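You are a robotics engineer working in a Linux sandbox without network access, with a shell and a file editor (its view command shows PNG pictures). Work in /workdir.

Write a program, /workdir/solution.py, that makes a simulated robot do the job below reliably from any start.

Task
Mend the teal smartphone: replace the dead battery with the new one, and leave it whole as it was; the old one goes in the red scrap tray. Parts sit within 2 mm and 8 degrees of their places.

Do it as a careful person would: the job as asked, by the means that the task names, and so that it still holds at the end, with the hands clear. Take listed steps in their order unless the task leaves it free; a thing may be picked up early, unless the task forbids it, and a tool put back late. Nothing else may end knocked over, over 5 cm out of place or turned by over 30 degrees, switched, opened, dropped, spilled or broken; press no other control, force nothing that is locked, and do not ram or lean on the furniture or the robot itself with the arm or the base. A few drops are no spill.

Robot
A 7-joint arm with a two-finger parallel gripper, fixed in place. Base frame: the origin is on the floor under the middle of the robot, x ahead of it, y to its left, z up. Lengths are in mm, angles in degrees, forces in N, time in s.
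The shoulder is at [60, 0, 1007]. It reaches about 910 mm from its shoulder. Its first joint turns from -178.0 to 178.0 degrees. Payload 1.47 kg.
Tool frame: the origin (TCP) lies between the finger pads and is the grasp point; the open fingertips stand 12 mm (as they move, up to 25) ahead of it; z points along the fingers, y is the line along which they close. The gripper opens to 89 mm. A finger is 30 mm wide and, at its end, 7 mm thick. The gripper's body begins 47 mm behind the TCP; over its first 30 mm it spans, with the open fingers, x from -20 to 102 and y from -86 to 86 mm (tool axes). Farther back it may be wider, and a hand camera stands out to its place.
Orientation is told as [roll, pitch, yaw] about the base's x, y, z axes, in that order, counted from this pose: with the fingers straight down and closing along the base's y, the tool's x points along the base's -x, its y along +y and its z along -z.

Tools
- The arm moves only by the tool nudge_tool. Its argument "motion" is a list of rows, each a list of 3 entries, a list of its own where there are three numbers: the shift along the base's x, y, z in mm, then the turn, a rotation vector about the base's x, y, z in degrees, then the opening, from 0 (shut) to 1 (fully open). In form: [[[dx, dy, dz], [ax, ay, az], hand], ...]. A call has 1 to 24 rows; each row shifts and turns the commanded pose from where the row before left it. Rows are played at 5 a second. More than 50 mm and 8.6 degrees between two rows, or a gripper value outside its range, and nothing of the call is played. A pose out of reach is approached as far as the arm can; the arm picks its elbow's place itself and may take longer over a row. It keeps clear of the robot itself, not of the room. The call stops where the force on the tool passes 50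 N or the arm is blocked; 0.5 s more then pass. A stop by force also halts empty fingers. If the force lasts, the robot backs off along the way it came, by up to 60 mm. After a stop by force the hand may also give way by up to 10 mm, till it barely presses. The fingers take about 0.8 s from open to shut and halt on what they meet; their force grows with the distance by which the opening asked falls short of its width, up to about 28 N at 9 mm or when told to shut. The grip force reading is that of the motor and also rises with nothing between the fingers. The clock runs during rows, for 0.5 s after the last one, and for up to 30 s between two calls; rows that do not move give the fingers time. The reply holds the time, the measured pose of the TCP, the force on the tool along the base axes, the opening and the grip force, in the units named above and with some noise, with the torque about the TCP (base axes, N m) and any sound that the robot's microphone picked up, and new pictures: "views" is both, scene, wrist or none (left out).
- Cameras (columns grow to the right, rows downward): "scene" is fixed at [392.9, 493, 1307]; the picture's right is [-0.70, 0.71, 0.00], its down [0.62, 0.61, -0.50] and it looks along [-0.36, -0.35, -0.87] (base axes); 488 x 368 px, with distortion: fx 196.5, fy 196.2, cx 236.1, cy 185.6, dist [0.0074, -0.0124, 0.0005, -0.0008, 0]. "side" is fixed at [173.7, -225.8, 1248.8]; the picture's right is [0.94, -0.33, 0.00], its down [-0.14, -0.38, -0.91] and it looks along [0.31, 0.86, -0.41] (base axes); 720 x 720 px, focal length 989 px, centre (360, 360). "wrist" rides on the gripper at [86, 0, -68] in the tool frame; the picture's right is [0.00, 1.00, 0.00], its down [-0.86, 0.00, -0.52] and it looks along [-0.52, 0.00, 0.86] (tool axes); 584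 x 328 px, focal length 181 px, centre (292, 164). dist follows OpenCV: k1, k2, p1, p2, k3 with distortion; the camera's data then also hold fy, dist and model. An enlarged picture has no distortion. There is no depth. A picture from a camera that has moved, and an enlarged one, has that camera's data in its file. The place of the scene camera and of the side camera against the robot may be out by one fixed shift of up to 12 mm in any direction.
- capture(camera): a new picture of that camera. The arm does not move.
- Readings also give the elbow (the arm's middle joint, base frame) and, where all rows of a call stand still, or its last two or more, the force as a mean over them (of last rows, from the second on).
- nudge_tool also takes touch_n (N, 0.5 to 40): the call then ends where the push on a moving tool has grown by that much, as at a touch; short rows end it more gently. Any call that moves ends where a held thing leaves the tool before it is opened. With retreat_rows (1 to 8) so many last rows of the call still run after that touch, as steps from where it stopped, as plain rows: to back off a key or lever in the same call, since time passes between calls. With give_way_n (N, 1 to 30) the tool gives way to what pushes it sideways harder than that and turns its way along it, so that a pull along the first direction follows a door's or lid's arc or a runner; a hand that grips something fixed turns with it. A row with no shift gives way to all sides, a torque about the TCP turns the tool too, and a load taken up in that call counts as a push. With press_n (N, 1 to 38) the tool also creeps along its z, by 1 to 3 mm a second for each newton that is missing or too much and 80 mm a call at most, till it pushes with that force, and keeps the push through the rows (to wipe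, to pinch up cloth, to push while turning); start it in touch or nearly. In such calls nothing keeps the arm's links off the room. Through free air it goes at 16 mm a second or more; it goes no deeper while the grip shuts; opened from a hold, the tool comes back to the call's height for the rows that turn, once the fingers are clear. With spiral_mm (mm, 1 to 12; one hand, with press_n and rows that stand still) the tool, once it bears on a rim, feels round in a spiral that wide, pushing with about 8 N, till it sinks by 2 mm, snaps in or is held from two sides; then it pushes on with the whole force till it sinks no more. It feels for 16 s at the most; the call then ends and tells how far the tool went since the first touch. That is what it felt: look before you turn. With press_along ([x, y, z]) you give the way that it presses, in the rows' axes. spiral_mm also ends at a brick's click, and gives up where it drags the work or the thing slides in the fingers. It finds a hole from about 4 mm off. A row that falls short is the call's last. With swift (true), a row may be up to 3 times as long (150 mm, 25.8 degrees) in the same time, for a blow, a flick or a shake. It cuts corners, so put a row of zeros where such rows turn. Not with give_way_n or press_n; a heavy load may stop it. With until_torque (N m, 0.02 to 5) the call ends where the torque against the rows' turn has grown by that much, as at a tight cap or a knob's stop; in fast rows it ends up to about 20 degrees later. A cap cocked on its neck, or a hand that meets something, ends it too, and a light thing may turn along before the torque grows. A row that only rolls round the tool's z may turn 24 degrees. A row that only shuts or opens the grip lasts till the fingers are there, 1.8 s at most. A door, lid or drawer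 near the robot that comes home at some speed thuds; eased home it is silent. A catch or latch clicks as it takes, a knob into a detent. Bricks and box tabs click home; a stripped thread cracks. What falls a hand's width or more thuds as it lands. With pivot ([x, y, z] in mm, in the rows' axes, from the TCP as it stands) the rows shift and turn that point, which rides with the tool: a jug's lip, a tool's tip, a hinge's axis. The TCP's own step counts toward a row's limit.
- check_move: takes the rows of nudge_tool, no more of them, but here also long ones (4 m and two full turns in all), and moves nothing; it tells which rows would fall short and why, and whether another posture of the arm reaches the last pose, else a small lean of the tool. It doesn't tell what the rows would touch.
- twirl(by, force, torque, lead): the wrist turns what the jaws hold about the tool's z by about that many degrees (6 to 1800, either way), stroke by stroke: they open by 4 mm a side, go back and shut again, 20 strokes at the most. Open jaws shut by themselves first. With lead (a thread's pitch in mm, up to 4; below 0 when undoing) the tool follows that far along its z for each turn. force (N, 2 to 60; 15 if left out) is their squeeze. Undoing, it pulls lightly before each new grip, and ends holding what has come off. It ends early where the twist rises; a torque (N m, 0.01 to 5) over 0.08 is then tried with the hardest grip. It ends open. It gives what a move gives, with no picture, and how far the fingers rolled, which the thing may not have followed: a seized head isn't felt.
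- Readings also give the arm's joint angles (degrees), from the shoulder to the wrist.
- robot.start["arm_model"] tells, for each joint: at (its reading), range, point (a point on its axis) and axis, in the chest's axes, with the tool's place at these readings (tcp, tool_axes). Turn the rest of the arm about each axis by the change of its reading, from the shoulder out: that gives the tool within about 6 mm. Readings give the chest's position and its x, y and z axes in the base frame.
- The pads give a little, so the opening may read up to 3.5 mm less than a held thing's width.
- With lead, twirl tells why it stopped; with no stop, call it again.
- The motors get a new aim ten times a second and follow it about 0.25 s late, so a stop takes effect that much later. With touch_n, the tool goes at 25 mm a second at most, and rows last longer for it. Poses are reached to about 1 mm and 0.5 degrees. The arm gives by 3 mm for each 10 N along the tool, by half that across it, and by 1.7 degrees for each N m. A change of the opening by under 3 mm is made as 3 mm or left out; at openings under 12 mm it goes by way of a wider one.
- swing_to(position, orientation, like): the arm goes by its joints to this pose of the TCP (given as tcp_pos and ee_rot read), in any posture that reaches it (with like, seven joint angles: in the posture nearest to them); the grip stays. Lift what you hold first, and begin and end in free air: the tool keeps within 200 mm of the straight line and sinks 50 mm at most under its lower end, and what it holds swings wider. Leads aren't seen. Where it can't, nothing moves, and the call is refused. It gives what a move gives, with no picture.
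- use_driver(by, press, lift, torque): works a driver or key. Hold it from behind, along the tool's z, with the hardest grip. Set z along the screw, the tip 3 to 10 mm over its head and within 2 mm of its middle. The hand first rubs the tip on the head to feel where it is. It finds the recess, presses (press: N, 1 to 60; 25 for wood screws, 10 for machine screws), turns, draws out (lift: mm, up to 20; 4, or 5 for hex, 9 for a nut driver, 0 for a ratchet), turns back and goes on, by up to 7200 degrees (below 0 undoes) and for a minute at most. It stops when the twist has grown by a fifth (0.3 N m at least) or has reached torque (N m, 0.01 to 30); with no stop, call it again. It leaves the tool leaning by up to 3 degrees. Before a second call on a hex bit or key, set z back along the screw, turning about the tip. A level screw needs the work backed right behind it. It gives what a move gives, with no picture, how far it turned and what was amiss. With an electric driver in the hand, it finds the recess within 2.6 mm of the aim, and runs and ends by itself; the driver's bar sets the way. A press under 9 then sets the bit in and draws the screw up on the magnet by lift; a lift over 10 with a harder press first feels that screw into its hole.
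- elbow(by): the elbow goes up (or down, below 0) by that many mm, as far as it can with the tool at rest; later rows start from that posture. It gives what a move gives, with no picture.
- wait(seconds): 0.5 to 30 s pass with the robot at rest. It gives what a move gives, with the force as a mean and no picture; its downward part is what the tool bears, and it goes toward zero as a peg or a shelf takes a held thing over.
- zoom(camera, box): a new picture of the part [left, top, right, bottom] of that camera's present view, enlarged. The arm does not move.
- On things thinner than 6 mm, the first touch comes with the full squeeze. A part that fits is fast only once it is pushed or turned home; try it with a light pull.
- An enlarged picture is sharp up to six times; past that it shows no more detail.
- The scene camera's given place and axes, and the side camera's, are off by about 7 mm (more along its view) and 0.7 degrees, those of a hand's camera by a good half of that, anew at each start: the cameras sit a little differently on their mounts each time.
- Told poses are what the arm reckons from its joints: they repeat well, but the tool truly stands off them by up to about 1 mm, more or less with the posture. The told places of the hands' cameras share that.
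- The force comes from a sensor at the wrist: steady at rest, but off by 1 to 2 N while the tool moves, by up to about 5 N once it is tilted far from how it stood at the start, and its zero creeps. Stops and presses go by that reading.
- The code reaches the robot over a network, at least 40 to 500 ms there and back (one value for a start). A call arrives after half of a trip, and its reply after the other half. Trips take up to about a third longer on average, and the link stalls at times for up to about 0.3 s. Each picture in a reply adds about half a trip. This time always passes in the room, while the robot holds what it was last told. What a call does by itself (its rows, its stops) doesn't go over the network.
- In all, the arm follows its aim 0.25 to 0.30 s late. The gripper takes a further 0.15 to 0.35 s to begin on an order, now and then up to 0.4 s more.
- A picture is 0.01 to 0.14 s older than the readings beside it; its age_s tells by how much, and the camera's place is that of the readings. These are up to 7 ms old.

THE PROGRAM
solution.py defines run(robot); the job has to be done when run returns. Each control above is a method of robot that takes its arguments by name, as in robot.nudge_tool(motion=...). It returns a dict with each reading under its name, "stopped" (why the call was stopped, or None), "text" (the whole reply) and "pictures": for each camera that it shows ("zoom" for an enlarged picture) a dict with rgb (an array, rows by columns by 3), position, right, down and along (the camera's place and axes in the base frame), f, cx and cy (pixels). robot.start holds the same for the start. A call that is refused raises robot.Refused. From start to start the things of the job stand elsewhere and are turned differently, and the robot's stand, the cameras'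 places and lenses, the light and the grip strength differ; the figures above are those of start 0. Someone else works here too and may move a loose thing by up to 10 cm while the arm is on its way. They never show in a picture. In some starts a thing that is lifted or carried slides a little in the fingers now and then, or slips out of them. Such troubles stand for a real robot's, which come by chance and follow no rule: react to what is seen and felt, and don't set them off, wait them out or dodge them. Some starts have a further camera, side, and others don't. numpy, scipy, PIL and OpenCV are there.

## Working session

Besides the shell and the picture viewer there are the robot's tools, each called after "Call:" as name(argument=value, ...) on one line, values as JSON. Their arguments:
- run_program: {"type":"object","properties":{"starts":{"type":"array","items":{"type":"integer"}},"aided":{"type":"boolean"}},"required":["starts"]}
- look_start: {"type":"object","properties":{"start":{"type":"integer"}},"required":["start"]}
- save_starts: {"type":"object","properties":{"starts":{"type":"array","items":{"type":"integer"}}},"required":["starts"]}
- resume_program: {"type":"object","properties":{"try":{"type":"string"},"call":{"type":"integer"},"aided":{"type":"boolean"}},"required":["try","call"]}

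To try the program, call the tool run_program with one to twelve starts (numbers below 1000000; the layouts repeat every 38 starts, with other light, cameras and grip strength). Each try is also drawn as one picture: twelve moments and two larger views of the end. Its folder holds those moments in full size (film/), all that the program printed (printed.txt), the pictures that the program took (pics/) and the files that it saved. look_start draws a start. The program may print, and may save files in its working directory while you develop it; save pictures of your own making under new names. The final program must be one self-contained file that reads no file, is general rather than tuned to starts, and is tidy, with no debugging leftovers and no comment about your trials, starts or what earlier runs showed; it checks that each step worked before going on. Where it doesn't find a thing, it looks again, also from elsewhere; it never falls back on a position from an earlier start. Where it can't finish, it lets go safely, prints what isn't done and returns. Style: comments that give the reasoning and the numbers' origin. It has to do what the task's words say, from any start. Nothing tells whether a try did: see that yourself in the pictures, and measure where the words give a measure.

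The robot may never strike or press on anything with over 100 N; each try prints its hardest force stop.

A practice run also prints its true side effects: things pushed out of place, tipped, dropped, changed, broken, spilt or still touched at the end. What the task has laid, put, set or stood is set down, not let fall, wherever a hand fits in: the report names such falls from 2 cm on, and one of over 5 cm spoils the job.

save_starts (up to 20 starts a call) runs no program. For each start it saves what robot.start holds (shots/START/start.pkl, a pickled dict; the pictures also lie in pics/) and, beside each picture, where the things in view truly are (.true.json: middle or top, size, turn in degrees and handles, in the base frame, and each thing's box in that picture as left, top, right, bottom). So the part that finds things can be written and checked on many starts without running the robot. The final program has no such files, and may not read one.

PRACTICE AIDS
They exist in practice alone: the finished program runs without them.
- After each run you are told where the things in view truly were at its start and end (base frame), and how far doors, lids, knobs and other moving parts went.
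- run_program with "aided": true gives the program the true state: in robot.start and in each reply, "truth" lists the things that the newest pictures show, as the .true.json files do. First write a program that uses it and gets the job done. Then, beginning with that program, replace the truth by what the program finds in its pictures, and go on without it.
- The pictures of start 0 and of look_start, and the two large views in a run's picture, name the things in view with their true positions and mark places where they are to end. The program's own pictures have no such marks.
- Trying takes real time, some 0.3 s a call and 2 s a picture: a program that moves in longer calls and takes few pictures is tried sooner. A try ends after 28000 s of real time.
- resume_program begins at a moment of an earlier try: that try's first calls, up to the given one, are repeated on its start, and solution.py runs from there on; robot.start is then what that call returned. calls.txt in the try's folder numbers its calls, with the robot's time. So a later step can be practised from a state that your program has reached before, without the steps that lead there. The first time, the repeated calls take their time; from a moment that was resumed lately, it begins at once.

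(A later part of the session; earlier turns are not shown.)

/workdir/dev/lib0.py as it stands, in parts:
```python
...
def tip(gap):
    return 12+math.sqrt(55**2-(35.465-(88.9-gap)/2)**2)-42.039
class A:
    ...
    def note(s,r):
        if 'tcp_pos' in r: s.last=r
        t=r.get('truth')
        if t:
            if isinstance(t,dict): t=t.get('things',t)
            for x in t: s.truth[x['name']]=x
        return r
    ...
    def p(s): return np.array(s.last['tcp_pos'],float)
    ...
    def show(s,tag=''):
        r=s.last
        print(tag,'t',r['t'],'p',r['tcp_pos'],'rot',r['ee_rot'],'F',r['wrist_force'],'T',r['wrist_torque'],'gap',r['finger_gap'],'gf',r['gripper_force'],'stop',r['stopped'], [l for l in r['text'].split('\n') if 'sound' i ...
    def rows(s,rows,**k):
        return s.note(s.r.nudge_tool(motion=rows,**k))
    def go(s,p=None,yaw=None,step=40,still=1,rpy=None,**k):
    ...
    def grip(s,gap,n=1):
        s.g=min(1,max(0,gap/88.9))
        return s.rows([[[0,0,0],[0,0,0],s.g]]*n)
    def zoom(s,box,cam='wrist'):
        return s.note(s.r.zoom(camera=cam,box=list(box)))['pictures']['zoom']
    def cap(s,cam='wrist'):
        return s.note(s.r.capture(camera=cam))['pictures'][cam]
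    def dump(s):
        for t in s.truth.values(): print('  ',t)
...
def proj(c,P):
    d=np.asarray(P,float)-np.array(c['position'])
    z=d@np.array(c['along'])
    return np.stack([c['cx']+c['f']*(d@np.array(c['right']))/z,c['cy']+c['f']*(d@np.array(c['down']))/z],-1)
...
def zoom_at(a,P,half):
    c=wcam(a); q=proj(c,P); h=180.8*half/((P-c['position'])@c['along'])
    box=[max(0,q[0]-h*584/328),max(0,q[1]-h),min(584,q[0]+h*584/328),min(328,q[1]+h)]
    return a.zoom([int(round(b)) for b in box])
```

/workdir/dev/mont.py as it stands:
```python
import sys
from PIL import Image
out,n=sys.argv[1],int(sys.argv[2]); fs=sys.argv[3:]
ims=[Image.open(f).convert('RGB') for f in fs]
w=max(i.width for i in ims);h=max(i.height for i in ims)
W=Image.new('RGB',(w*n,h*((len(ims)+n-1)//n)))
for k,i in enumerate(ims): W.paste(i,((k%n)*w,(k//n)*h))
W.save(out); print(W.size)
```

View /workdir/pics/a.png

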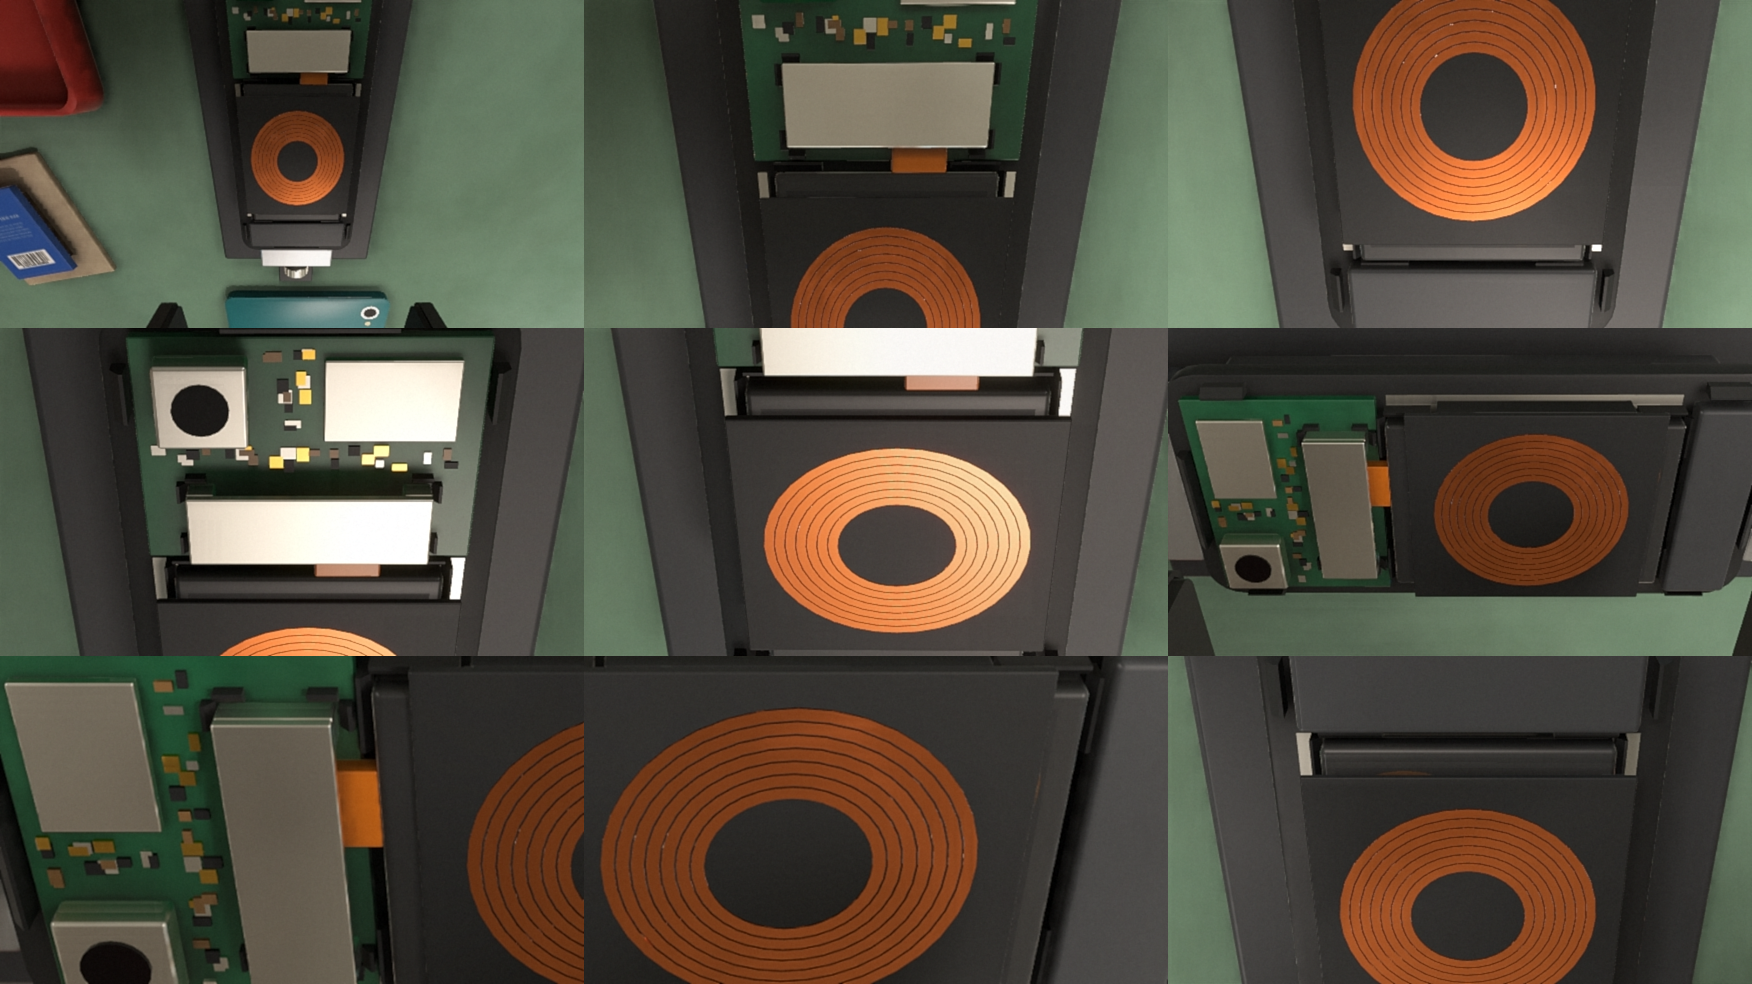

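```bash
cd /workdir; cat >> dev/lib0.py <<'EOF'
def side_zoom(a,P,half,cam):
    q=proj(cam,P); h=cam['f']*half/((P-np.array(cam['position']))@np.array(cam['along']))
    return a.zoom([int(round(b)) for b in (q[0]-h,q[1]-h,q[0]+h,q[1]+h)],'side')
def tilted(yaw,tilt):
    # tilt about tool y; positive lowers the camera
    return Rot.from_euler('z',yaw,degrees=True)*Rot.from_euler('y',-tilt,degrees=True)
EOF
cat > dev/e3.py <<'EOF'
def run(robot):
    a=A(robot); a.g=1
    C=np.array([424.,580.,0])
    a.go(C+Z*830,-135)
    a.go(C+Z*830+V*20+U*0,rpy=tilted(-135,35)); a.show()
    a.go(C+Z*800+V*20+U*10,rpy=tilted(-135,35)); a.show()
    a.cap(); zoom_at(a,C+Z*775+V*20,22); zoom_at(a,C+Z*775+V*27,12);zoom_at(a,C+Z*775-V*30,22)
    a.go(C+Z*840,-135)
    a.go(C+Z*840-V*13,-45); a.grip(56); a.show()
    a.go(C+Z*(772.5+22.8)-V*13,-45,step=10); a.show('at coil')
    a.grip(0,2); a.show('gripped')
    zoom_at(a,C+Z*775-V*13,30)
    a.go(a.p+Z*10,step=2); a.show('lift')
    a.go(a.p+Z*40); a.show('up')
    sc=a.cap('side'); side_zoom(a,a.p-Z*22,50,sc)
    zoom_at(a,a.p-Z*20,30)
    P=C-V*150-U*110
    a.go(P+Z*845,-45); a.go(P+Z*772,-45)
    a.go(P+Z*755,-45,step=2,still=0,touch_n=2); a.show('touch')
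    a.grip(56,2); a.go(P+Z*845,-45); a.cap(); zoom_at(a,P+Z*745,40)
    a.go(C+Z*840+V*27,-45); a.grip(44); a.show()
    zoom_at(a,C+Z*775,50)
    a.go(C+Z*(780+24.2)+V*27,-45,step=10); a.show('above bracket')
    side_zoom(a,C+Z*780+V*27,50,sc)
    a.go(C+Z*(770+24.2)+V*27,-45,step=1,still=0,touch_n=2); a.show('touch by bracket')
    a.go(a.p+Z*1); a.show()
    a.grip(0,2); a.show('gripped')
    zoom_at(a,C+Z*775+V*27,20)
    a.go(a.p+Z*10,step=2); a.show('lift')
    a.go(a.p+Z*40); a.show('up')
    side_zoom(a,a.p-Z*22,50,sc)
    zoom_at(a,a.p-Z*22,20)
    zoom_at(a,C+Z*775+V*27,20)
    a.cap()
    a.dump()
EOF
cat dev/lib0.py dev/e3.py > solution.py
```

```text
(no output)
```

Call:
resume_program(try="runs/005_start0", call=57, aided=true)

```text
start 0: the program ran to its end; ended at 129 s after 40 calls; force stops 0; side effects: none; picture: runs/006_start0/film.png
truly, at the start (base frame, mm): new battery middle [343.0, 417.0, 754.0], turned 56.0 degrees; smartphone cover middle [424.0, 580.0, 775.0], turned 45.0 degrees; red scrap tray top [272.0, 513.0, 744.0], turned 45.0 degrees; battery rest middle [348.0, 414.0, 746.0], turned 56.0 degrees; scrap tray middle [272.0, 513.0, 752.0], turned 45.0 degrees
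truly, at the end (base frame, mm): new battery middle [343.0, 417.0, 754.0], turned 56.0 degrees; coil plate middle [451.0, 397.0, 743.0], turned 45.0 degrees; connector bracket middle [405.0, 599.0, 775.0], turned 45.0 degrees; smartphone cover middle [535.0, 481.0, 744.0], turned -45.0 degrees; dead battery middle [428.0, 576.0, 773.0], turned 45.0 degrees; red scrap tray top [272.0, 513.0, 744.0], turned 45.0 degrees; scrap tray middle [272.0, 513.0, 752.0], turned 45.0 degrees; battery rest middle [348.0, 414.0, 746.0], turned 56.0 degrees; smartphone leaflet middle [247.0, 794.0, 873.0], turned 46.0 degrees; polishing cloth middle [652.0, 831.0, 758.0], its own corners [[708.0, 819.0, 741.0], [695.0, 898.0, 751.0], [525.0, 826.0, 741.0], [667.0, 770.0, 741.0]], 24% lying open
3.5 p [405.3, 598.7, 804.7] rot [0.0, 0.0, -45.0] F [0.1, 0.2, 0.2] T [-0.03, 0.02, -0.01] gap 43.9 gf 0.0 stop None []
touch by bracket t 116.6 p [405.5, 599.2, 798.6] rot [0.0, 0.0, -45.0] F [0.2, 0.2, 0.6] T [-0.02, 0.02, -0.01] gap 44.6 gf 0.1 stop stopped in row 9: the force on the tool changed by as much as was asked; the commanded pose now lies on the row's line, as far along as the tool got []
 t 117.7 p [405.3, 599.1, 799.4] rot [0.0, 0.1, -45.0] F [0.3, 0.1, 0.0] T [-0.01, 0.05, -0.01] gap 43.9 gf 0.0 stop None []
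gripped t 123.7 p [399.4, 594.5, 803.0] rot [-0.5, -0.7, -43.6] F [-13.9, -20.5, 12.3] T [-0.29, -0.24, 0.61] gap 22.8 gf 28.0 stop None []
lift t 126.1 p [397.4, 592.5, 803.3] rot [-1.1, -1.0, -43.6] F [-14.0, -18.8, 1.8] T [-0.29, -0.28, 0.57] gap 16.8 gf 27.7 stop None []
up t 127.4 p [405.2, 598.9, 849.3] rot [0.0, 0.1, -44.9] F [0.3, 0.0, 0.0] T [-0.01, 0.05, -0.01] gap 0.0 gf 15.0 stop None []
   {'name': 'new battery', 'centre': [343.0, 417.0, 754.0], 'size': [42.0, 71.0, 5.0], 'yaw': 56.0, 'tilt': 0, 'foot_top_z': [752.0, 757.0]}
   {'name': 'coil plate', 'centre': [451.0, 397.0, 743.0], 'size': [48.0, 50.0, 6.0], 'yaw': 45.0, 'tilt': 0, 'foot_top_z': [740.0, 746.0]}
   {'name': 'smartphone cover', 'centre': [535.0, 481.0, 744.0], 'size': [59.0, 124.0, 8.0], 'yaw': -45.0, 'tilt': 0, 'foot_top_z': [740.0, 748.0]}
   {'name': 'dead battery', 'centre': [428.0, 576.0, 773.0], 'size': [42.0, 71.0, 5.0], 'yaw': 45.0, 'tilt': 0, 'foot_top_z': [771.0, 776.0]}
   {'name': 'red scrap tray', 'top': [272.0, 513.0, 744.0], 'size': [114.0, 104.0], 'yaw': 45.0}
   {'name': 'scrap tray', 'centre': [272.0, 513.0, 752.0], 'size': [120.0, 110.0, 25.0], 'yaw': 45.0, 'tilt': 0, 'foot_top_z': [740.0, 765.0]}
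   {'name': 'battery rest', 'centre': [348.0, 414.0, 746.0], 'size': [70.0, 84.0, 12.0], 'yaw': 56.0, 'tilt': 0, 'foot_top_z': [740.0, 752.0]}
   {'name': 'smartphone leaflet', 'centre': [247.0, 794.0, 873.0], 'size': [420.0, 193.0, 265.0], 'yaw': 46.0, 'tilt': 0, 'foot_top_z': [740.0, 1005.0]}
   {'name': 'polishing cloth', 'centre': [652.0, 831.0, 758.0], 'corners': [[748.0, 806.0, 742.0], [723.0, 879.0, 743.0], [510.0, 860.0, 752.0], [525.0, 826.0, 741.0]], 'top_z': 797.0, 'own_corners': [[708.0, 819.0, 741.0], [695.0, 898.0, 751.0], [525.0, 826.0, 741.0], [667.0, 770.0, 741.0]], 'lies_open': 0.24}
   {'name': 'connector bracket', 'centre': [405.0, 599.0, 775.0], 'size': [36.0, 12.0, 4.0], 'yaw': 45.0, 'tilt': 0, 'foot_top_z': [773.0, 777.0]}
```

```bash
cd /workdir; head -15 runs/006_start0/printed.txt | cut -c1-150; ls runs/006_start0/pics/*.png | tr '\n' ' '; cat runs/006_start0/calls.txt | tail -41 | tr '\n' ';'; python3 - <<'EOF'
import glob,subprocess
from PIL import Image
fs=sorted(glob.glob('/workdir/runs/006_start0/pics/*zoom.png'))
w=[f for f in fs if Image.open(f).height<500]; s=[f for f in fs if Image.open(f).height>500]
subprocess.run(['python3','dev/mont.py','pics/a.png','3']+w)
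subprocess.run(['python3','dev/mont.py','pics/b.png','2']+s[:2])
EOF
```

```text
 t 80.5 p [421.3, 582.7, 830.1] rot [0.3, -7.9, -134.8] F [-0.2, 0.4, 0.2] T [-0.07, -0.03, 0.0] gap 88.8 gf 0.1 stop None []
 t 81.5 p [419.7, 582.4, 829.2] rot [0.3, -7.9, -134.8] F [0.2, 0.5, 0.3] T [-0.08, 0.03, 0.0] gap 88.8 gf 0.1 stop None []
 t 89.2 p [432.9, 570.6, 840.6] rot [0.0, 0.2, -45.1] F [0.1, 0.3, 0.1] T [-0.05, 0.02, -0.01] gap 56.1 gf 0.0 stop None []
at coil t 91.2 p [433.4, 569.8, 794.9] rot [0.0, 0.1, -45.1] F [0.2, 0.4, 0.4] T [-0.05, 0.04, -0.01] gap 56.1 gf 0.1 stop None []
gripped t 93.5 p [433.5, 570.0, 795.2] rot [0.1, 0.1, -45.1] F [0.1, 0.2, 0.5] T [-0.05, 0.03, -0.01] gap 47.9 gf 27.9 stop None []
lift t 95.8 p [433.1, 570.4, 804.8] rot [0.1, 0.2, -45.1] F [0.3, 0.3, 0.1] T [-0.05, 0.05, 0.0] gap 47.9 gf 27.4 stop None []
up t 97.2 p [433.4, 570.7, 844.6] rot [0.1, 0.2, -45.1] F [0.1, 0.3, 0.2] T [-0.05, 0.02, -0.01] gap 47.9 gf 27.2 stop None []
touch t 103.7 p [452.2, 396.6, 764.3] rot [0.0, -0.1, -45.0] F [0.0, 0.0, 0.7] T [-0.03, 0.02, -0.01] gap 47.9 gf 27.4 stop stopped in row 7: the forc
 t 111.4 p [405.4, 599.8, 840.0] rot [0.0, 0.1, -45.0] F [0.2, 0.3, 0.3] T [-0.05, 0.03, -0.01] gap 43.9 gf 0.1 stop None []
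above bracket t 113.5 p [405.3, 598.7, 804.7] rot [0.0, 0.0, -45.0] F [0.1, 0.2, 0.2] T [-0.03, 0.02, -0.01] gap 43.9 gf 0.0 stop None []
touch by bracket t 116.6 p [405.5, 599.2, 798.6] rot [0.0, 0.0, -45.0] F [0.2, 0.2, 0.6] T [-0.02, 0.02, -0.01] gap 44.6 gf 0.1 stop stopped in row 9:
 t 117.7 p [405.3, 599.1, 799.4] rot [0.0, 0.1, -45.0] F [0.3, 0.1, 0.0] T [-0.01, 0.05, -0.01] gap 43.9 gf 0.0 stop None []
gripped t 123.7 p [399.4, 594.5, 803.0] rot [-0.5, -0.7, -43.6] F [-13.9, -20.5, 12.3] T [-0.29, -0.24, 0.61] gap 22.8 gf 28.0 stop None []
lift t 126.1 p [397.4, 592.5, 803.3] rot [-1.1, -1.0, -43.6] F [-14.0, -18.8, 1.8] T [-0.29, -0.28, 0.57] gap 16.8 gf 27.7 stop None []
up t 127.4 p [405.2, 598.9, 849.3] rot [0.0, 0.1, -44.9] F [0.3, 0.0, 0.0] T [-0.01, 0.05, -0.01] gap 0.0 gf 15.0 stop None []
runs/006_start0/pics/077_wrist.png runs/006_start0/pics/078_zoom.png runs/006_start0/pics/079_zoom.png runs/006_start0/pics/080_zoom.png runs/006_start0/pics/088_zoom.png runs/006_start0/pics/092_side.png runs/006_start0/pics/093_zoom.png runs/006_start0/pics/094_zoom.png runs/006_start0/pics/101_wrist.png runs/006_start0/pics/102_zoom.png runs/006_start0/pics/106_zoom.png runs/006_start0/pics/108_zoom.png runs/006_start0/pics/114_zoom.png runs/006_start0/pics/117_zoom.png runs/006_start0/pics/118_zoom.png runs/006_start0/pics/119_zoom.png runs/006_start0/pics/120_wrist.png 57 78.0 s nudge_tool;58 79.1 s nudge_tool;59 80.5 s nudge_tool;60 81.5 s nudge_tool;61 81.7 s capture;62 82.1 s zoom;63 82.5 s zoom;64 82.8 s zoom;65 84.2 s nudge_tool;66 87.6 s nudge_tool;67 89.2 s nudge_tool;68 91.2 s nudge_tool;69 93.5 s nudge_tool;70 93.7 s zoom;71 95.8 s nudge_tool;72 97.2 s nudge_tool;73 97.4 s capture;74 97.8 s zoom;75 98.2 s zoom;76 100.3 s nudge_tool;77 101.7 s nudge_tool;78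 103.7 s nudge_tool;79 105.3 s nudge_tool;80 106.9 s nudge_tool;81 107.1 s capture;82 107.5 s zoom;83 109.8 s nudge_tool;84 111.4 s nudge_tool;85 111.6 s zoom;86 113.5 s nudge_tool;87 113.8 s zoom;88 116.6 s nudge_tool;89 117.7 s nudge_tool;90 123.7 s nudge_tool;91 124.0 s zoom;92 126.1 s nudge_tool;93 127.4 s nudge_tool;94 127.6 s zoom;95 128.0 s zoom;96 128.4 s zoom;97 128.8 s capture;(1752, 1312)
(1440, 720)
```

View /workdir/pics/a.png

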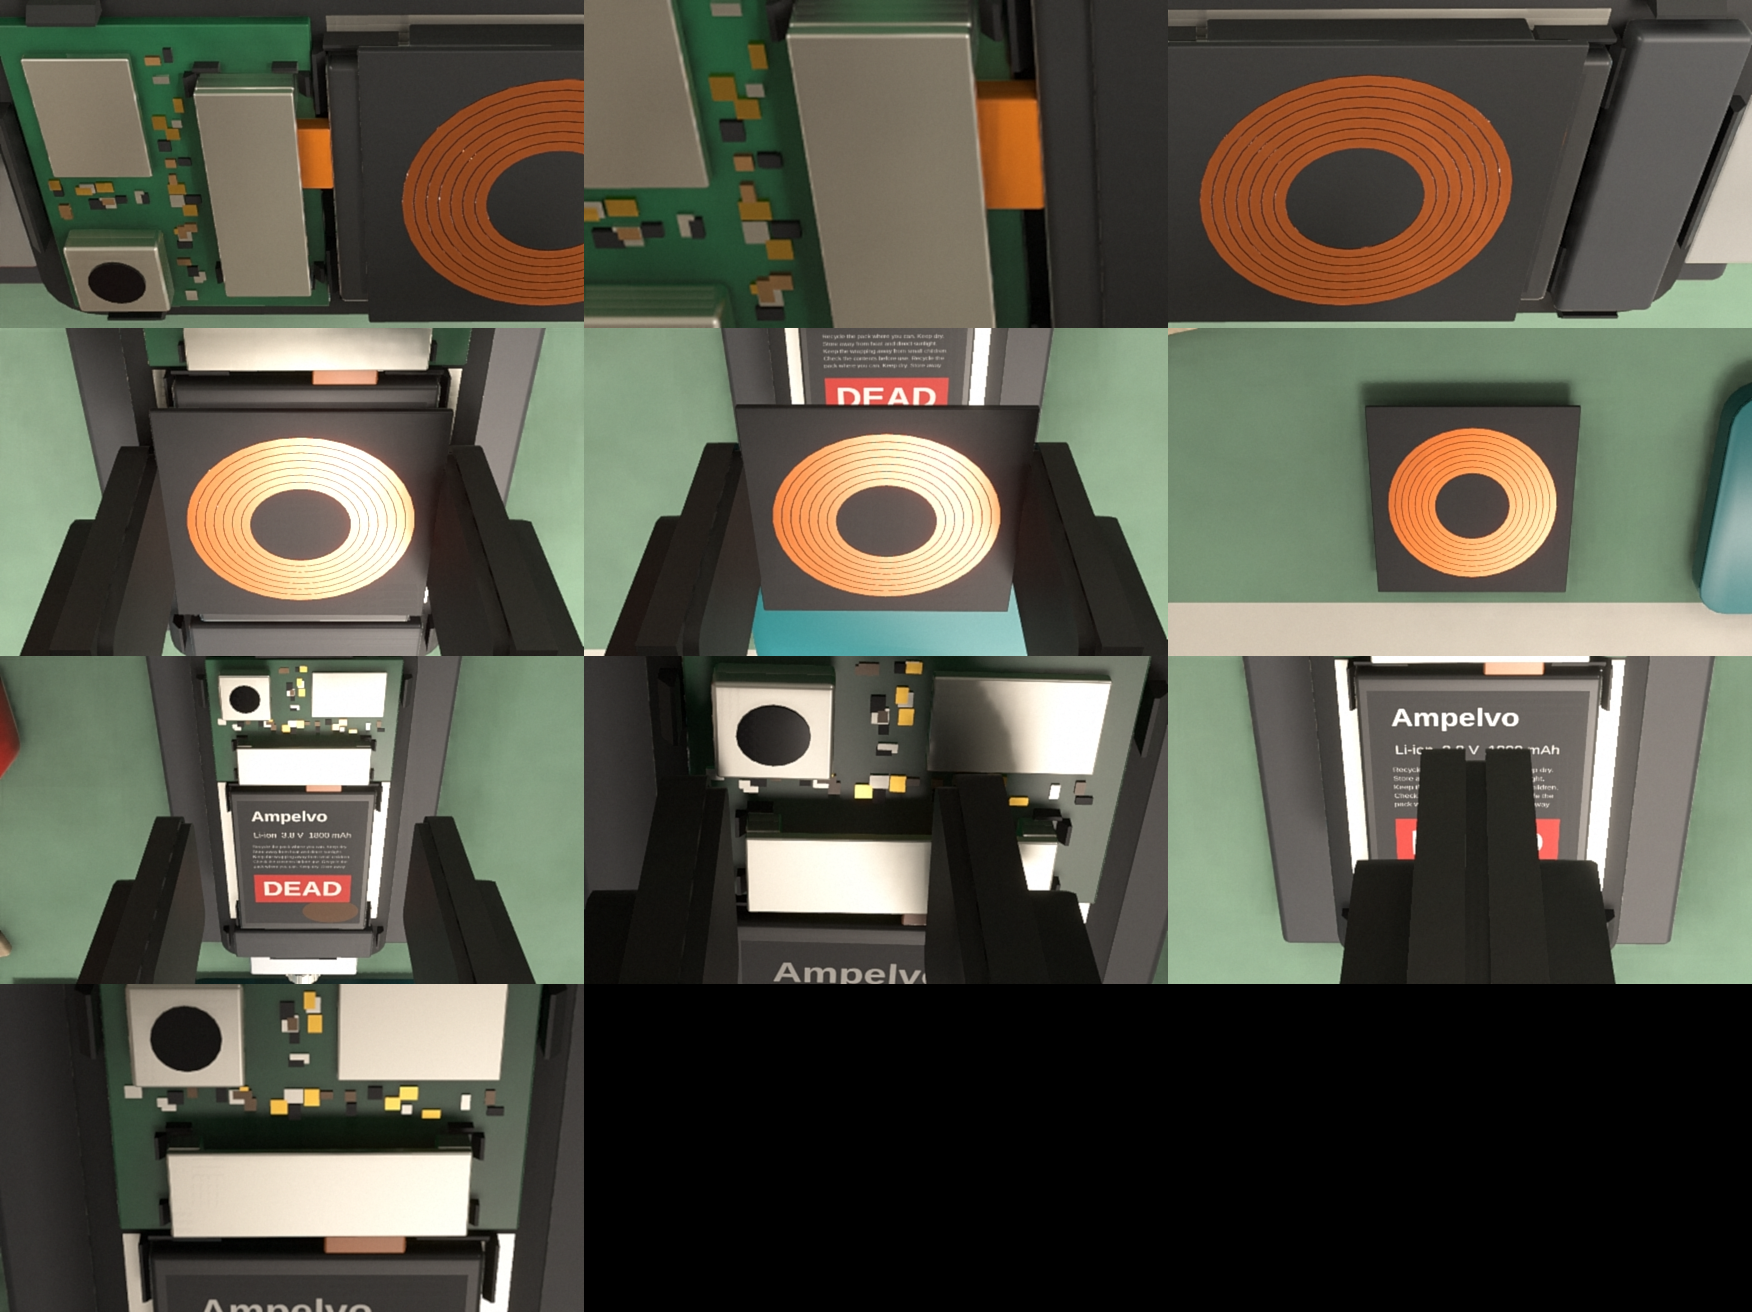

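View /workdir/pics/b.png

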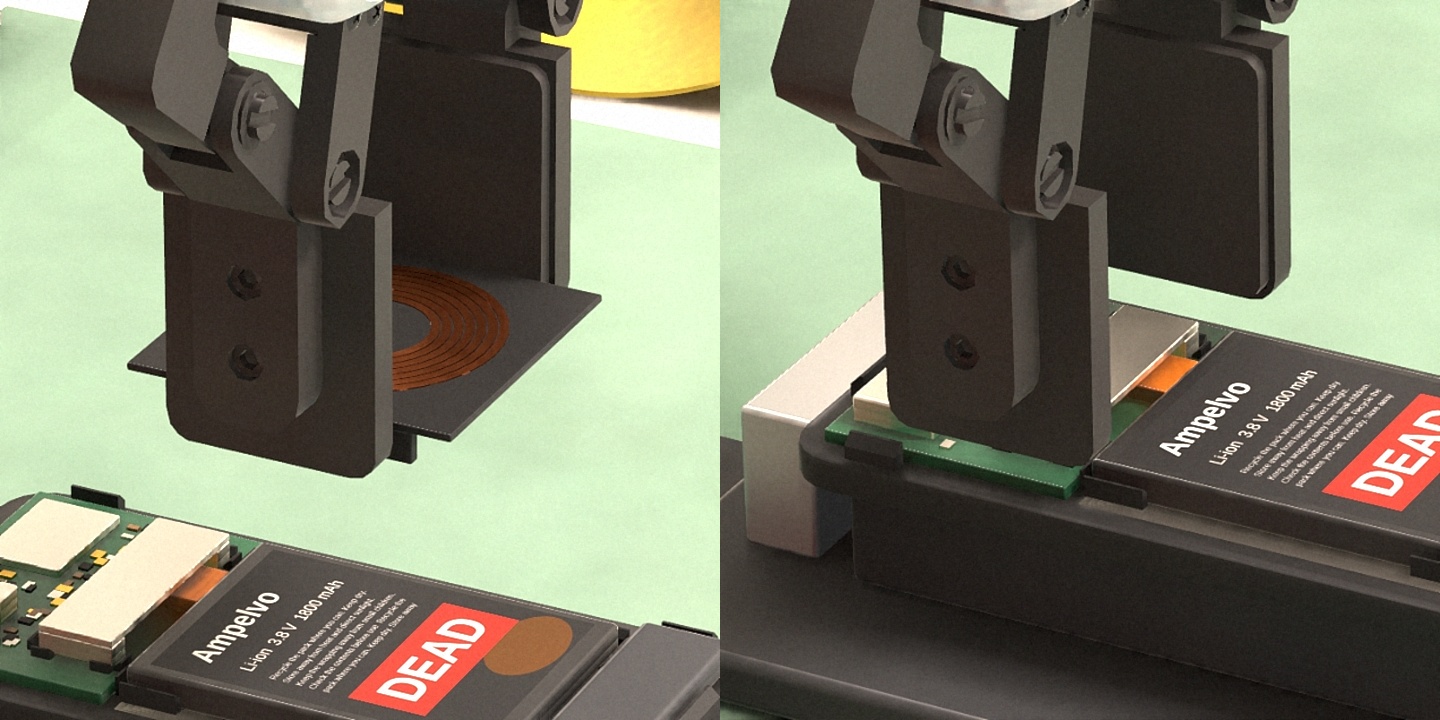

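```bash
cd /workdir; cat > dev/e4.py <<'EOF'
def run(robot):
    a=A(robot); a.g=1
    C=np.array([353.,438.,0]); P=C+U*125-V*40
    a.go(P+Z*900,-45)
    for tilt,gap in ((0,88.9),(0,70),(0,59),(0,48),(0,42),(0,36),(0,20),(0,0),(-10,36),(-20,36),(-30,36),(-45,36),(10,36),(20,36)):
        R=tilted(-45,tilt)
        if tilt==10: a.go(P+Z*790,-45)
        a.go(P+Z*782,rpy=R); a.grip(gap,2)
        t=math.radians(abs(tilt)); h=tip(gap)*math.cos(t)+15*math.sin(t)
        a.go(P+Z*(740+h+3),rpy=R)
        a.go(P+Z*(740+h-5),rpy=R,step=0.6,still=0,touch_n=3); z1=a.p[2]; f1=a.last['wrist_force'][2]
        a.note(robot.wait(seconds=0.5)); z2=a.p[2]; f2=a.last['wrist_force'][2]
        a.rows([[[0,0,-1.5],[0,0,0],a.g]]+[[[0,0,0],[0,0,0],a.g]]*3); z3=a.p[2]; f3=a.last['wrist_force'][2]
        print(tilt,gap,a.last['finger_gap'],'pred',round(h,2),'meas',round(z1-740,2),f1,round(z2-740,2),f2,round(z3-740,2),f3,a.last['ee_rot'])
    a.go(P+Z*800,-45)
    rng=np.random.default_rng(0)
    cmd=a.p.copy()
    for k in range(30):
        d=rng.normal(size=3)*(0.4 if k<20 else 3)
        p0=a.p; cmd+=d
        a.rows([[list(d),[0,0,0],a.g]]+[[[0,0,0],[0,0,0],a.g]]*(k%3))
        print(k%3,np.round(d,2),np.round(a.p-p0,1),'err',np.round(a.p-cmd,1),a.last['ee_rot'])
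    for k in range(5):
        a.note(robot.wait(seconds=0.5)); print('wait',np.round(a.p-cmd,1),a.last['ee_rot'])
    for k in range(5):
        a.rows([[[0,0,0],[0,0,0],a.g]]*3); print('still',np.round(a.p-cmd,1),a.last['ee_rot'])
    print(a.last.keys())
EOF
cat dev/lib0.py dev/e4.py > solution.py
```

```text
(no output)
```

Call:
run_program(starts=[11], aided=true)

```text
start 11: the program ran to its end; ended at 179 s after 127 calls; force stops 0; side effects: none; picture: runs/007_start11/film.png
truly, at the start (base frame, mm): new battery middle [335.0, 300.0, 754.0], turned 45.0 degrees; smartphone cover middle [353.0, 438.0, 775.0], turned 45.0 degrees; red scrap tray top [201.0, 371.0, 744.0], turned 45.0 degrees; battery rest middle [339.0, 295.0, 746.0], turned 45.0 degrees
truly, at the end (base frame, mm): new battery middle [335.0, 300.0, 754.0], turned 45.0 degrees; smartphone cover middle [353.0, 438.0, 775.0], turned 45.0 degrees; red scrap tray top [201.0, 371.0, 744.0], turned 45.0 degrees; polishing cloth middle [582.0, 689.0, 758.0], its own corners [[637.0, 677.0, 741.0], [625.0, 756.0, 751.0], [454.0, 685.0, 741.0], [596.0, 628.0, 741.0]], 24% lying open; battery rest middle [339.0, 295.0, 746.0], turned 45.0 degrees; scrap tray middle [201.0, 371.0, 752.0], turned 45.0 degrees; smartphone leaflet middle [152.0, 578.0, 873.0], turned 49.0 degrees
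5] [0. 0. 0.] err [-0.1 -0.3 -0.1] [0.2, -0.1, -44.9]
1 [ 0.55 -0.27  0.14] [0. 0. 0.] err [-0.7 -0.  -0.2] [0.2, -0.1, -44.9]
2 [ 0.36  0.04 -0.3 ] [ 0.8 -0.7  0.4] err [-0.3 -0.7  0.5] [0.2, -0.1, -44.9]
0 [-0.37 -0.18  0.09] [ 0.  -0.1  0. ] err [ 0.1 -0.7  0.4] [0.2, -0.1, -44.9]
1 [-0.4  -0.08 -0.06] [-1.1  0.8 -0.2] err [-0.6  0.2  0.3] [0.2, -0.1, -44.9]
2 [0.22 0.09 0.14] [0.1 0.  0. ] err [-0.7  0.1  0.1] [0.2, -0.1, -44.9]
0 [-0.26 -0.05  0.31] [0. 0. 0.] err [-0.4  0.2 -0.2] [0.2, -0.1, -44.9]
1 [ 0.6  -0.5   0.61] [ 1.  -0.7  0.9] err [-0.  -0.   0.1] [0.2, -0.1, -44.9]
2 [0.54 0.31 0.11] [ 0.  -0.1 -0.2] err [-0.6 -0.4 -0.2] [0.2, -0.1, -44.9]
0 [-0.13  0.58  0.78] [0.4 0.7 1. ] err [-0.  -0.3  0. ] [0.2, -0.2, -44.9]
1 [0.72 0.53 0.14] [0.5 0.9 0. ] err [-0.3  0.1 -0.1] [0.2, -0.1, -44.9]
2 [-0.48 -0.    0.26] [-0.6 -0.6 -0.2] err [-0.4 -0.5 -0.6] [0.2, -0.1, -44.9]
0 [-0.52  0.16  0.17] [-0.8  0.4  0.1] err [-0.7 -0.3 -0.7] [0.2, -0.2, -44.9]
1 [ 0.28 -0.47 -0.26] [ 0.8 -0.6  0.1] err [-0.2 -0.4 -0.3] [0.2, -0.1, -44.9]
2 [-1.31 -3.51  5.22] [-1.7 -2.9  5.4] err [-0.5  0.2 -0.1] [0.2, -0.1, -44.9]
0 [-1.49  0.99 -0.78] [-0.8  0.7 -1.4] err [ 0.1 -0.1 -0.7] [0.2, -0.1, -44.9]
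1 [4.75 3.96 1.9 ] [4.3 4.  2.5] err [-0.3 -0.1 -0.1] [0.2, -0.1, -44.9]
2 [-6.61  0.16  2.05] [-7.  -0.2  2.3] err [-0.7 -0.4  0.1] [0.2, -0.1, -44.9]
0 [ 3.01 -1.85  5.47] [ 3.  -1.6  5.2] err [-0.7 -0.2 -0.2] [0.2, -0.1, -44.9]
1 [-3.96 -1.98  2.81] [-3.7 -2.5  3.1] err [-0.4 -0.7  0.1] [0.2, -0.2, -44.9]
2 [0.15 6.01 0.57] [0.5 6.5 0.3] err [-0.1 -0.2 -0.1] [0.2, -0.1, -44.9]
0 [-1.9  -1.13 -3.27] [-1.7 -1.7 -3.2] err [ 0.1 -0.7 -0. ] [0.2, -0.2, -44.9]
1 [-3.83  1.89  1.74] [-3.8  2.6  1.8] err [ 0.1 -0.   0. ] [0.2, -0.1, -44.9]
2 [ 3.88 -2.26  5.07] [ 3.3 -2.7  5.3] err [-0.4 -0.5  0.2] [0.2, -0.1, -44.9]
wait [-0.4 -0.5  0.2] [0.2, -0.1, -44.9]
wait [-0.4 -0.5  0.2] [0.2, -0.1, -44.9]
wait [-0.4 -0.5  0.2] [0.2, -0.1, -44.9]
wait [-0.4 -0.5  0.2] [0.2, -0.1, -44.9]
wait [-0.4 -0.5  0.2] [0.2, -0.1, -44.9]
still [-0.4 -0.5  0.2] [0.2, -0.1, -44.9]
still [-0.4 -0.5  0.2] [0.2, -0.1, -44.9]
still [-0.4 -0.5  0.2] [0.2, -0.1, -44.9]
still [-0.4 -0.5  0.2] [0.2, -0.1, -44.9]
still [-0.4 -0.5  0.2] [0.2, -0.1, -44.9]
dict_keys(['stopped', 'text', 't', 'tcp_pos', 'ee_rot', 'wrist_force', 'mean force', 'wrist_torque', 'finger_gap', 'gripper_force', 'joint angles', 'elbow', "joints allow a turn about the tool's z of", 'chest position', 'chest axes', 'truth', 'pictures'])
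```

```bash
cd /workdir; head -22 runs/007_start11/printed.txt
```

```text
0 88.9 89.0 pred 12.0 meas 12.5 0.5 12.5 0.3 12.5 2.6 [0.0, 0.0, -44.8]
0 70 70.1 pred 18.42 meas 18.7 0.6 18.7 0.2 18.6 3.0 [0.0, 0.0, -44.8]
0 59 59.2 pred 20.99 meas 21.3 0.3 21.3 -0.1 21.3 2.4 [0.0, 0.0, -44.8]
0 48 48.0 pred 22.87 meas 23.2 0.4 23.2 0.3 23.2 2.6 [0.0, 0.0, -44.8]
0 42 41.9 pred 23.63 meas 24.0 0.7 24.0 0.5 23.9 2.5 [0.1, -0.4, -44.9]
0 36 35.8 pred 24.22 meas 24.5 0.3 24.5 0.1 24.5 2.0 [0.0, 0.1, -44.9]
0 20 19.8 pred 24.95 meas 25.1 0.6 25.1 0.4 25.1 2.3 [0.0, 0.1, -44.9]
0 0 0.0 pred 24.22 meas 24.5 0.4 24.5 0.1 24.5 2.3 [-0.1, 0.0, -44.9]
-10 36 35.8 pred 26.45 meas 26.9 0.4 26.9 0.2 26.9 2.2 [0.0, 9.8, -44.8]
-20 36 35.8 pred 27.89 meas 28.4 1.0 28.4 0.4 28.4 3.5 [0.0, 20.3, -45.0]
-30 36 35.8 pred 28.47 meas 28.9 0.8 28.9 0.3 28.8 2.4 [0.0, 30.1, -44.9]
-45 36 35.8 pred 27.73 meas 28.2 0.7 28.2 0.5 28.2 2.6 [0.1, 44.8, -44.8]
10 36 35.8 pred 26.45 meas 26.6 0.7 26.6 0.1 26.6 2.1 [-0.1, -9.9, -45.0]
20 36 35.8 pred 27.89 meas 28.0 -0.1 28.0 -0.4 27.9 2.0 [0.0, -20.0, -45.0]
0 [ 0.05 -0.05  0.26] [-0.1  0.2 -0.2] err [-0.2  0.3 -0.5] [0.2, -0.1, -44.9]
1 [ 0.04 -0.21  0.14] [-0.3 -1.   1.1] err [-0.5 -0.5  0.5] [0.2, -0.1, -44.9]
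2 [ 0.52  0.38 -0.28] [ 0.4  1.1 -0.3] err [-0.6  0.2  0.5] [0.2, -0.1, -44.9]
0 [-0.51 -0.25  0.02] [0.  0.  0.1] err [-0.1  0.4  0.6] [0.2, -0.1, -44.9]
1 [-0.93 -0.09 -0.5 ] [-1.2 -0.5 -1.2] err [-0.4  0.  -0.1] [0.2, -0.1, -44.9]
2 [-0.29 -0.22 -0.13] [ 0.1 -0.1 -0.1] err [ 0.   0.1 -0.1] [0.2, -0.1, -44.9]
0 [ 0.16  0.42 -0.05] [0. 0. 0.] err [-0.1 -0.3 -0.1] [0.2, -0.1, -44.9]
1 [ 0.55 -0.27  0.14] [0. 0. 0.] err [-0.7 -0.  -0.2] [0.2, -0.1, -44.9]
```

```bash
cd /workdir; cat > dev/e5.py <<'EOF'
def run(robot):
    a=A(robot); a.g=a.last['finger_gap']/88.9
    cmd=a.p.copy()
    for d,n in (((0.15,0,0),14),((-0.15,0,0),10),((0,0,-0.15),16),((0,0,0.15),10),((0,0,-1),8),((0,0,1),8),((0,0,-1),8)):
        d=np.array(d,float); print('--',d)
        for k in range(n):
            cmd+=d
            a.rows([[list(d),[0,0,0],a.g]])
            print(a.p,'err',np.round(a.p-cmd,1),a.last['ee_rot'],a.last['joint angles'])
EOF
cat dev/lib0.py dev/e5.py > solution.py
```

```text
(no output)
```

Call:
resume_program(try="runs/007_start11", call=127)

```text
start 11: the program ran to its end; ended at 247 s after 74 calls; force stops 0; side effects: none; picture: runs/008_start11/film.png
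truly, at the start (base frame, mm): new battery middle [335.0, 300.0, 754.0], turned 45.0 degrees; smartphone cover middle [353.0, 438.0, 775.0], turned 45.0 degrees; red scrap tray top [201.0, 371.0, 744.0], turned 45.0 degrees; battery rest middle [339.0, 295.0, 746.0], turned 45.0 degrees
truly, at the end (base frame, mm): new battery middle [335.0, 300.0, 754.0], turned 45.0 degrees; smartphone cover middle [353.0, 438.0, 775.0], turned 45.0 degrees; red scrap tray top [201.0, 371.0, 744.0], turned 45.0 degrees; polishing cloth middle [582.0, 689.0, 758.0], its own corners [[637.0, 677.0, 741.0], [625.0, 756.0, 751.0], [454.0, 685.0, 741.0], [596.0, 628.0, 741.0]], 24% lying open; battery rest middle [339.0, 295.0, 746.0], turned 45.0 degrees; scrap tray middle [201.0, 371.0, 752.0], turned 45.0 degrees; smartphone leaflet middle [152.0, 578.0, 873.0], turned 49.0 degrees
44.9] [77.4, 49.4, -38.2, 79.1, 31.9, 62.2, -101.0]
[463.5 500.1 818. ] err [ 0.6  0.3 -0.2] [0.2, -0.1, -44.9] [77.4, 49.5, -38.2, 79.2, 31.9, 62.1, -101.0]
[463.4 500.3 817. ] err [ 0.5  0.5 -0.2] [0.2, -0.1, -44.9] [77.3, 49.6, -38.1, 79.2, 32.0, 61.9, -101.0]
[463.5 500.  815.8] err [ 0.6  0.2 -0.4] [0.2, -0.1, -44.9] [77.3, 49.6, -38.0, 79.3, 32.0, 61.8, -101.0]
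[463.5 500.  815.9] err [0.6 0.2 0.7] [0.2, -0.1, -44.9] [77.3, 49.6, -38.0, 79.3, 32.0, 61.8, -101.0]
[463.1 499.9 814.7] err [0.2 0.1 0.5] [0.2, -0.1, -44.9] [77.3, 49.7, -38.0, 79.3, 32.0, 61.7, -101.0]
[463.3 500.1 813.7] err [0.4 0.3 0.5] [0.2, -0.1, -44.9] [77.3, 49.8, -37.9, 79.4, 32.1, 61.6, -101.0]
[463.2 499.9 812.5] err [0.3 0.1 0.3] [0.2, -0.1, -44.9] [77.2, 49.8, -37.9, 79.5, 32.1, 61.4, -101.1]
-- [0. 0. 1.]
[463.2 499.9 812.7] err [ 0.3  0.1 -0.5] [0.2, -0.1, -44.9] [77.3, 49.8, -37.9, 79.4, 32.1, 61.4, -101.1]
[463.4 500.1 813.9] err [ 0.5  0.3 -0.3] [0.2, -0.1, -44.9] [77.3, 49.7, -37.9, 79.4, 32.0, 61.6, -101.0]
[463.3 500.1 815.1] err [ 0.4  0.3 -0.1] [0.2, -0.1, -44.9] [77.3, 49.7, -37.9, 79.4, 32.0, 61.7, -101.0]
[463.4 500.1 815.8] err [ 0.5  0.3 -0.4] [0.2, -0.1, -44.9] [77.3, 49.6, -37.9, 79.3, 31.9, 61.8, -100.9]
[463.4 500.  817.1] err [ 0.5  0.2 -0.1] [0.2, -0.1, -44.9] [77.3, 49.5, -37.9, 79.3, 31.8, 61.9, -100.9]
[463.6 500.3 818.3] err [0.7 0.5 0.1] [0.2, -0.1, -44.9] [77.3, 49.4, -38.0, 79.2, 31.7, 62.0, -100.9]
[463.  500.1 819.6] err [0.1 0.3 0.4] [0.2, -0.1, -44.9] [77.3, 49.2, -38.0, 79.4, 31.7, 62.0, -100.8]
[463.  499.9 820.2] err [ 0.1  0.1 -0. ] [0.2, -0.1, -44.9] [77.3, 49.1, -38.0, 79.3, 31.6, 62.2, -100.8]
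-- [ 0.  0. -1.]
[462.9 500.  819.3] err [0.  0.2 0.1] [0.2, -0.1, -44.9] [77.3, 49.2, -38.0, 79.3, 31.6, 62.1, -100.8]
[462.9 500.  818.1] err [ 0.   0.2 -0.1] [0.2, -0.1, -44.9] [77.3, 49.3, -37.9, 79.4, 31.7, 61.9, -100.8]
[463.1 499.8 817.1] err [ 0.2  0.  -0.1] [0.2, -0.1, -44.9] [77.2, 49.4, -37.8, 79.4, 31.7, 61.8, -100.9]
[462.9 500.  816. ] err [ 0.   0.2 -0.2] [0.2, -0.1, -44.9] [77.2, 49.4, -37.8, 79.5, 31.7, 61.7, -100.9]
[462.9 499.7 815.1] err [ 0.  -0.1 -0.1] [0.2, -0.1, -44.9] [77.2, 49.5, -37.7, 79.5, 31.7, 61.5, -100.9]
[463.1 499.7 813.7] err [ 0.2 -0.1 -0.5] [0.2, -0.1, -44.9] [77.2, 49.6, -37.6, 79.6, 31.8, 61.4, -100.9]
[463.  499.9 813. ] err [ 0.1  0.1 -0.2] [0.2, -0.1, -44.9] [77.1, 49.6, -37.6, 79.6, 31.8, 61.3, -100.9]
[463.1 499.7 812. ] err [ 0.2 -0.1 -0.2] [0.2, -0.1, -44.9] [77.1, 49.7, -37.5, 79.6, 31.8, 61.2, -100.9]
```

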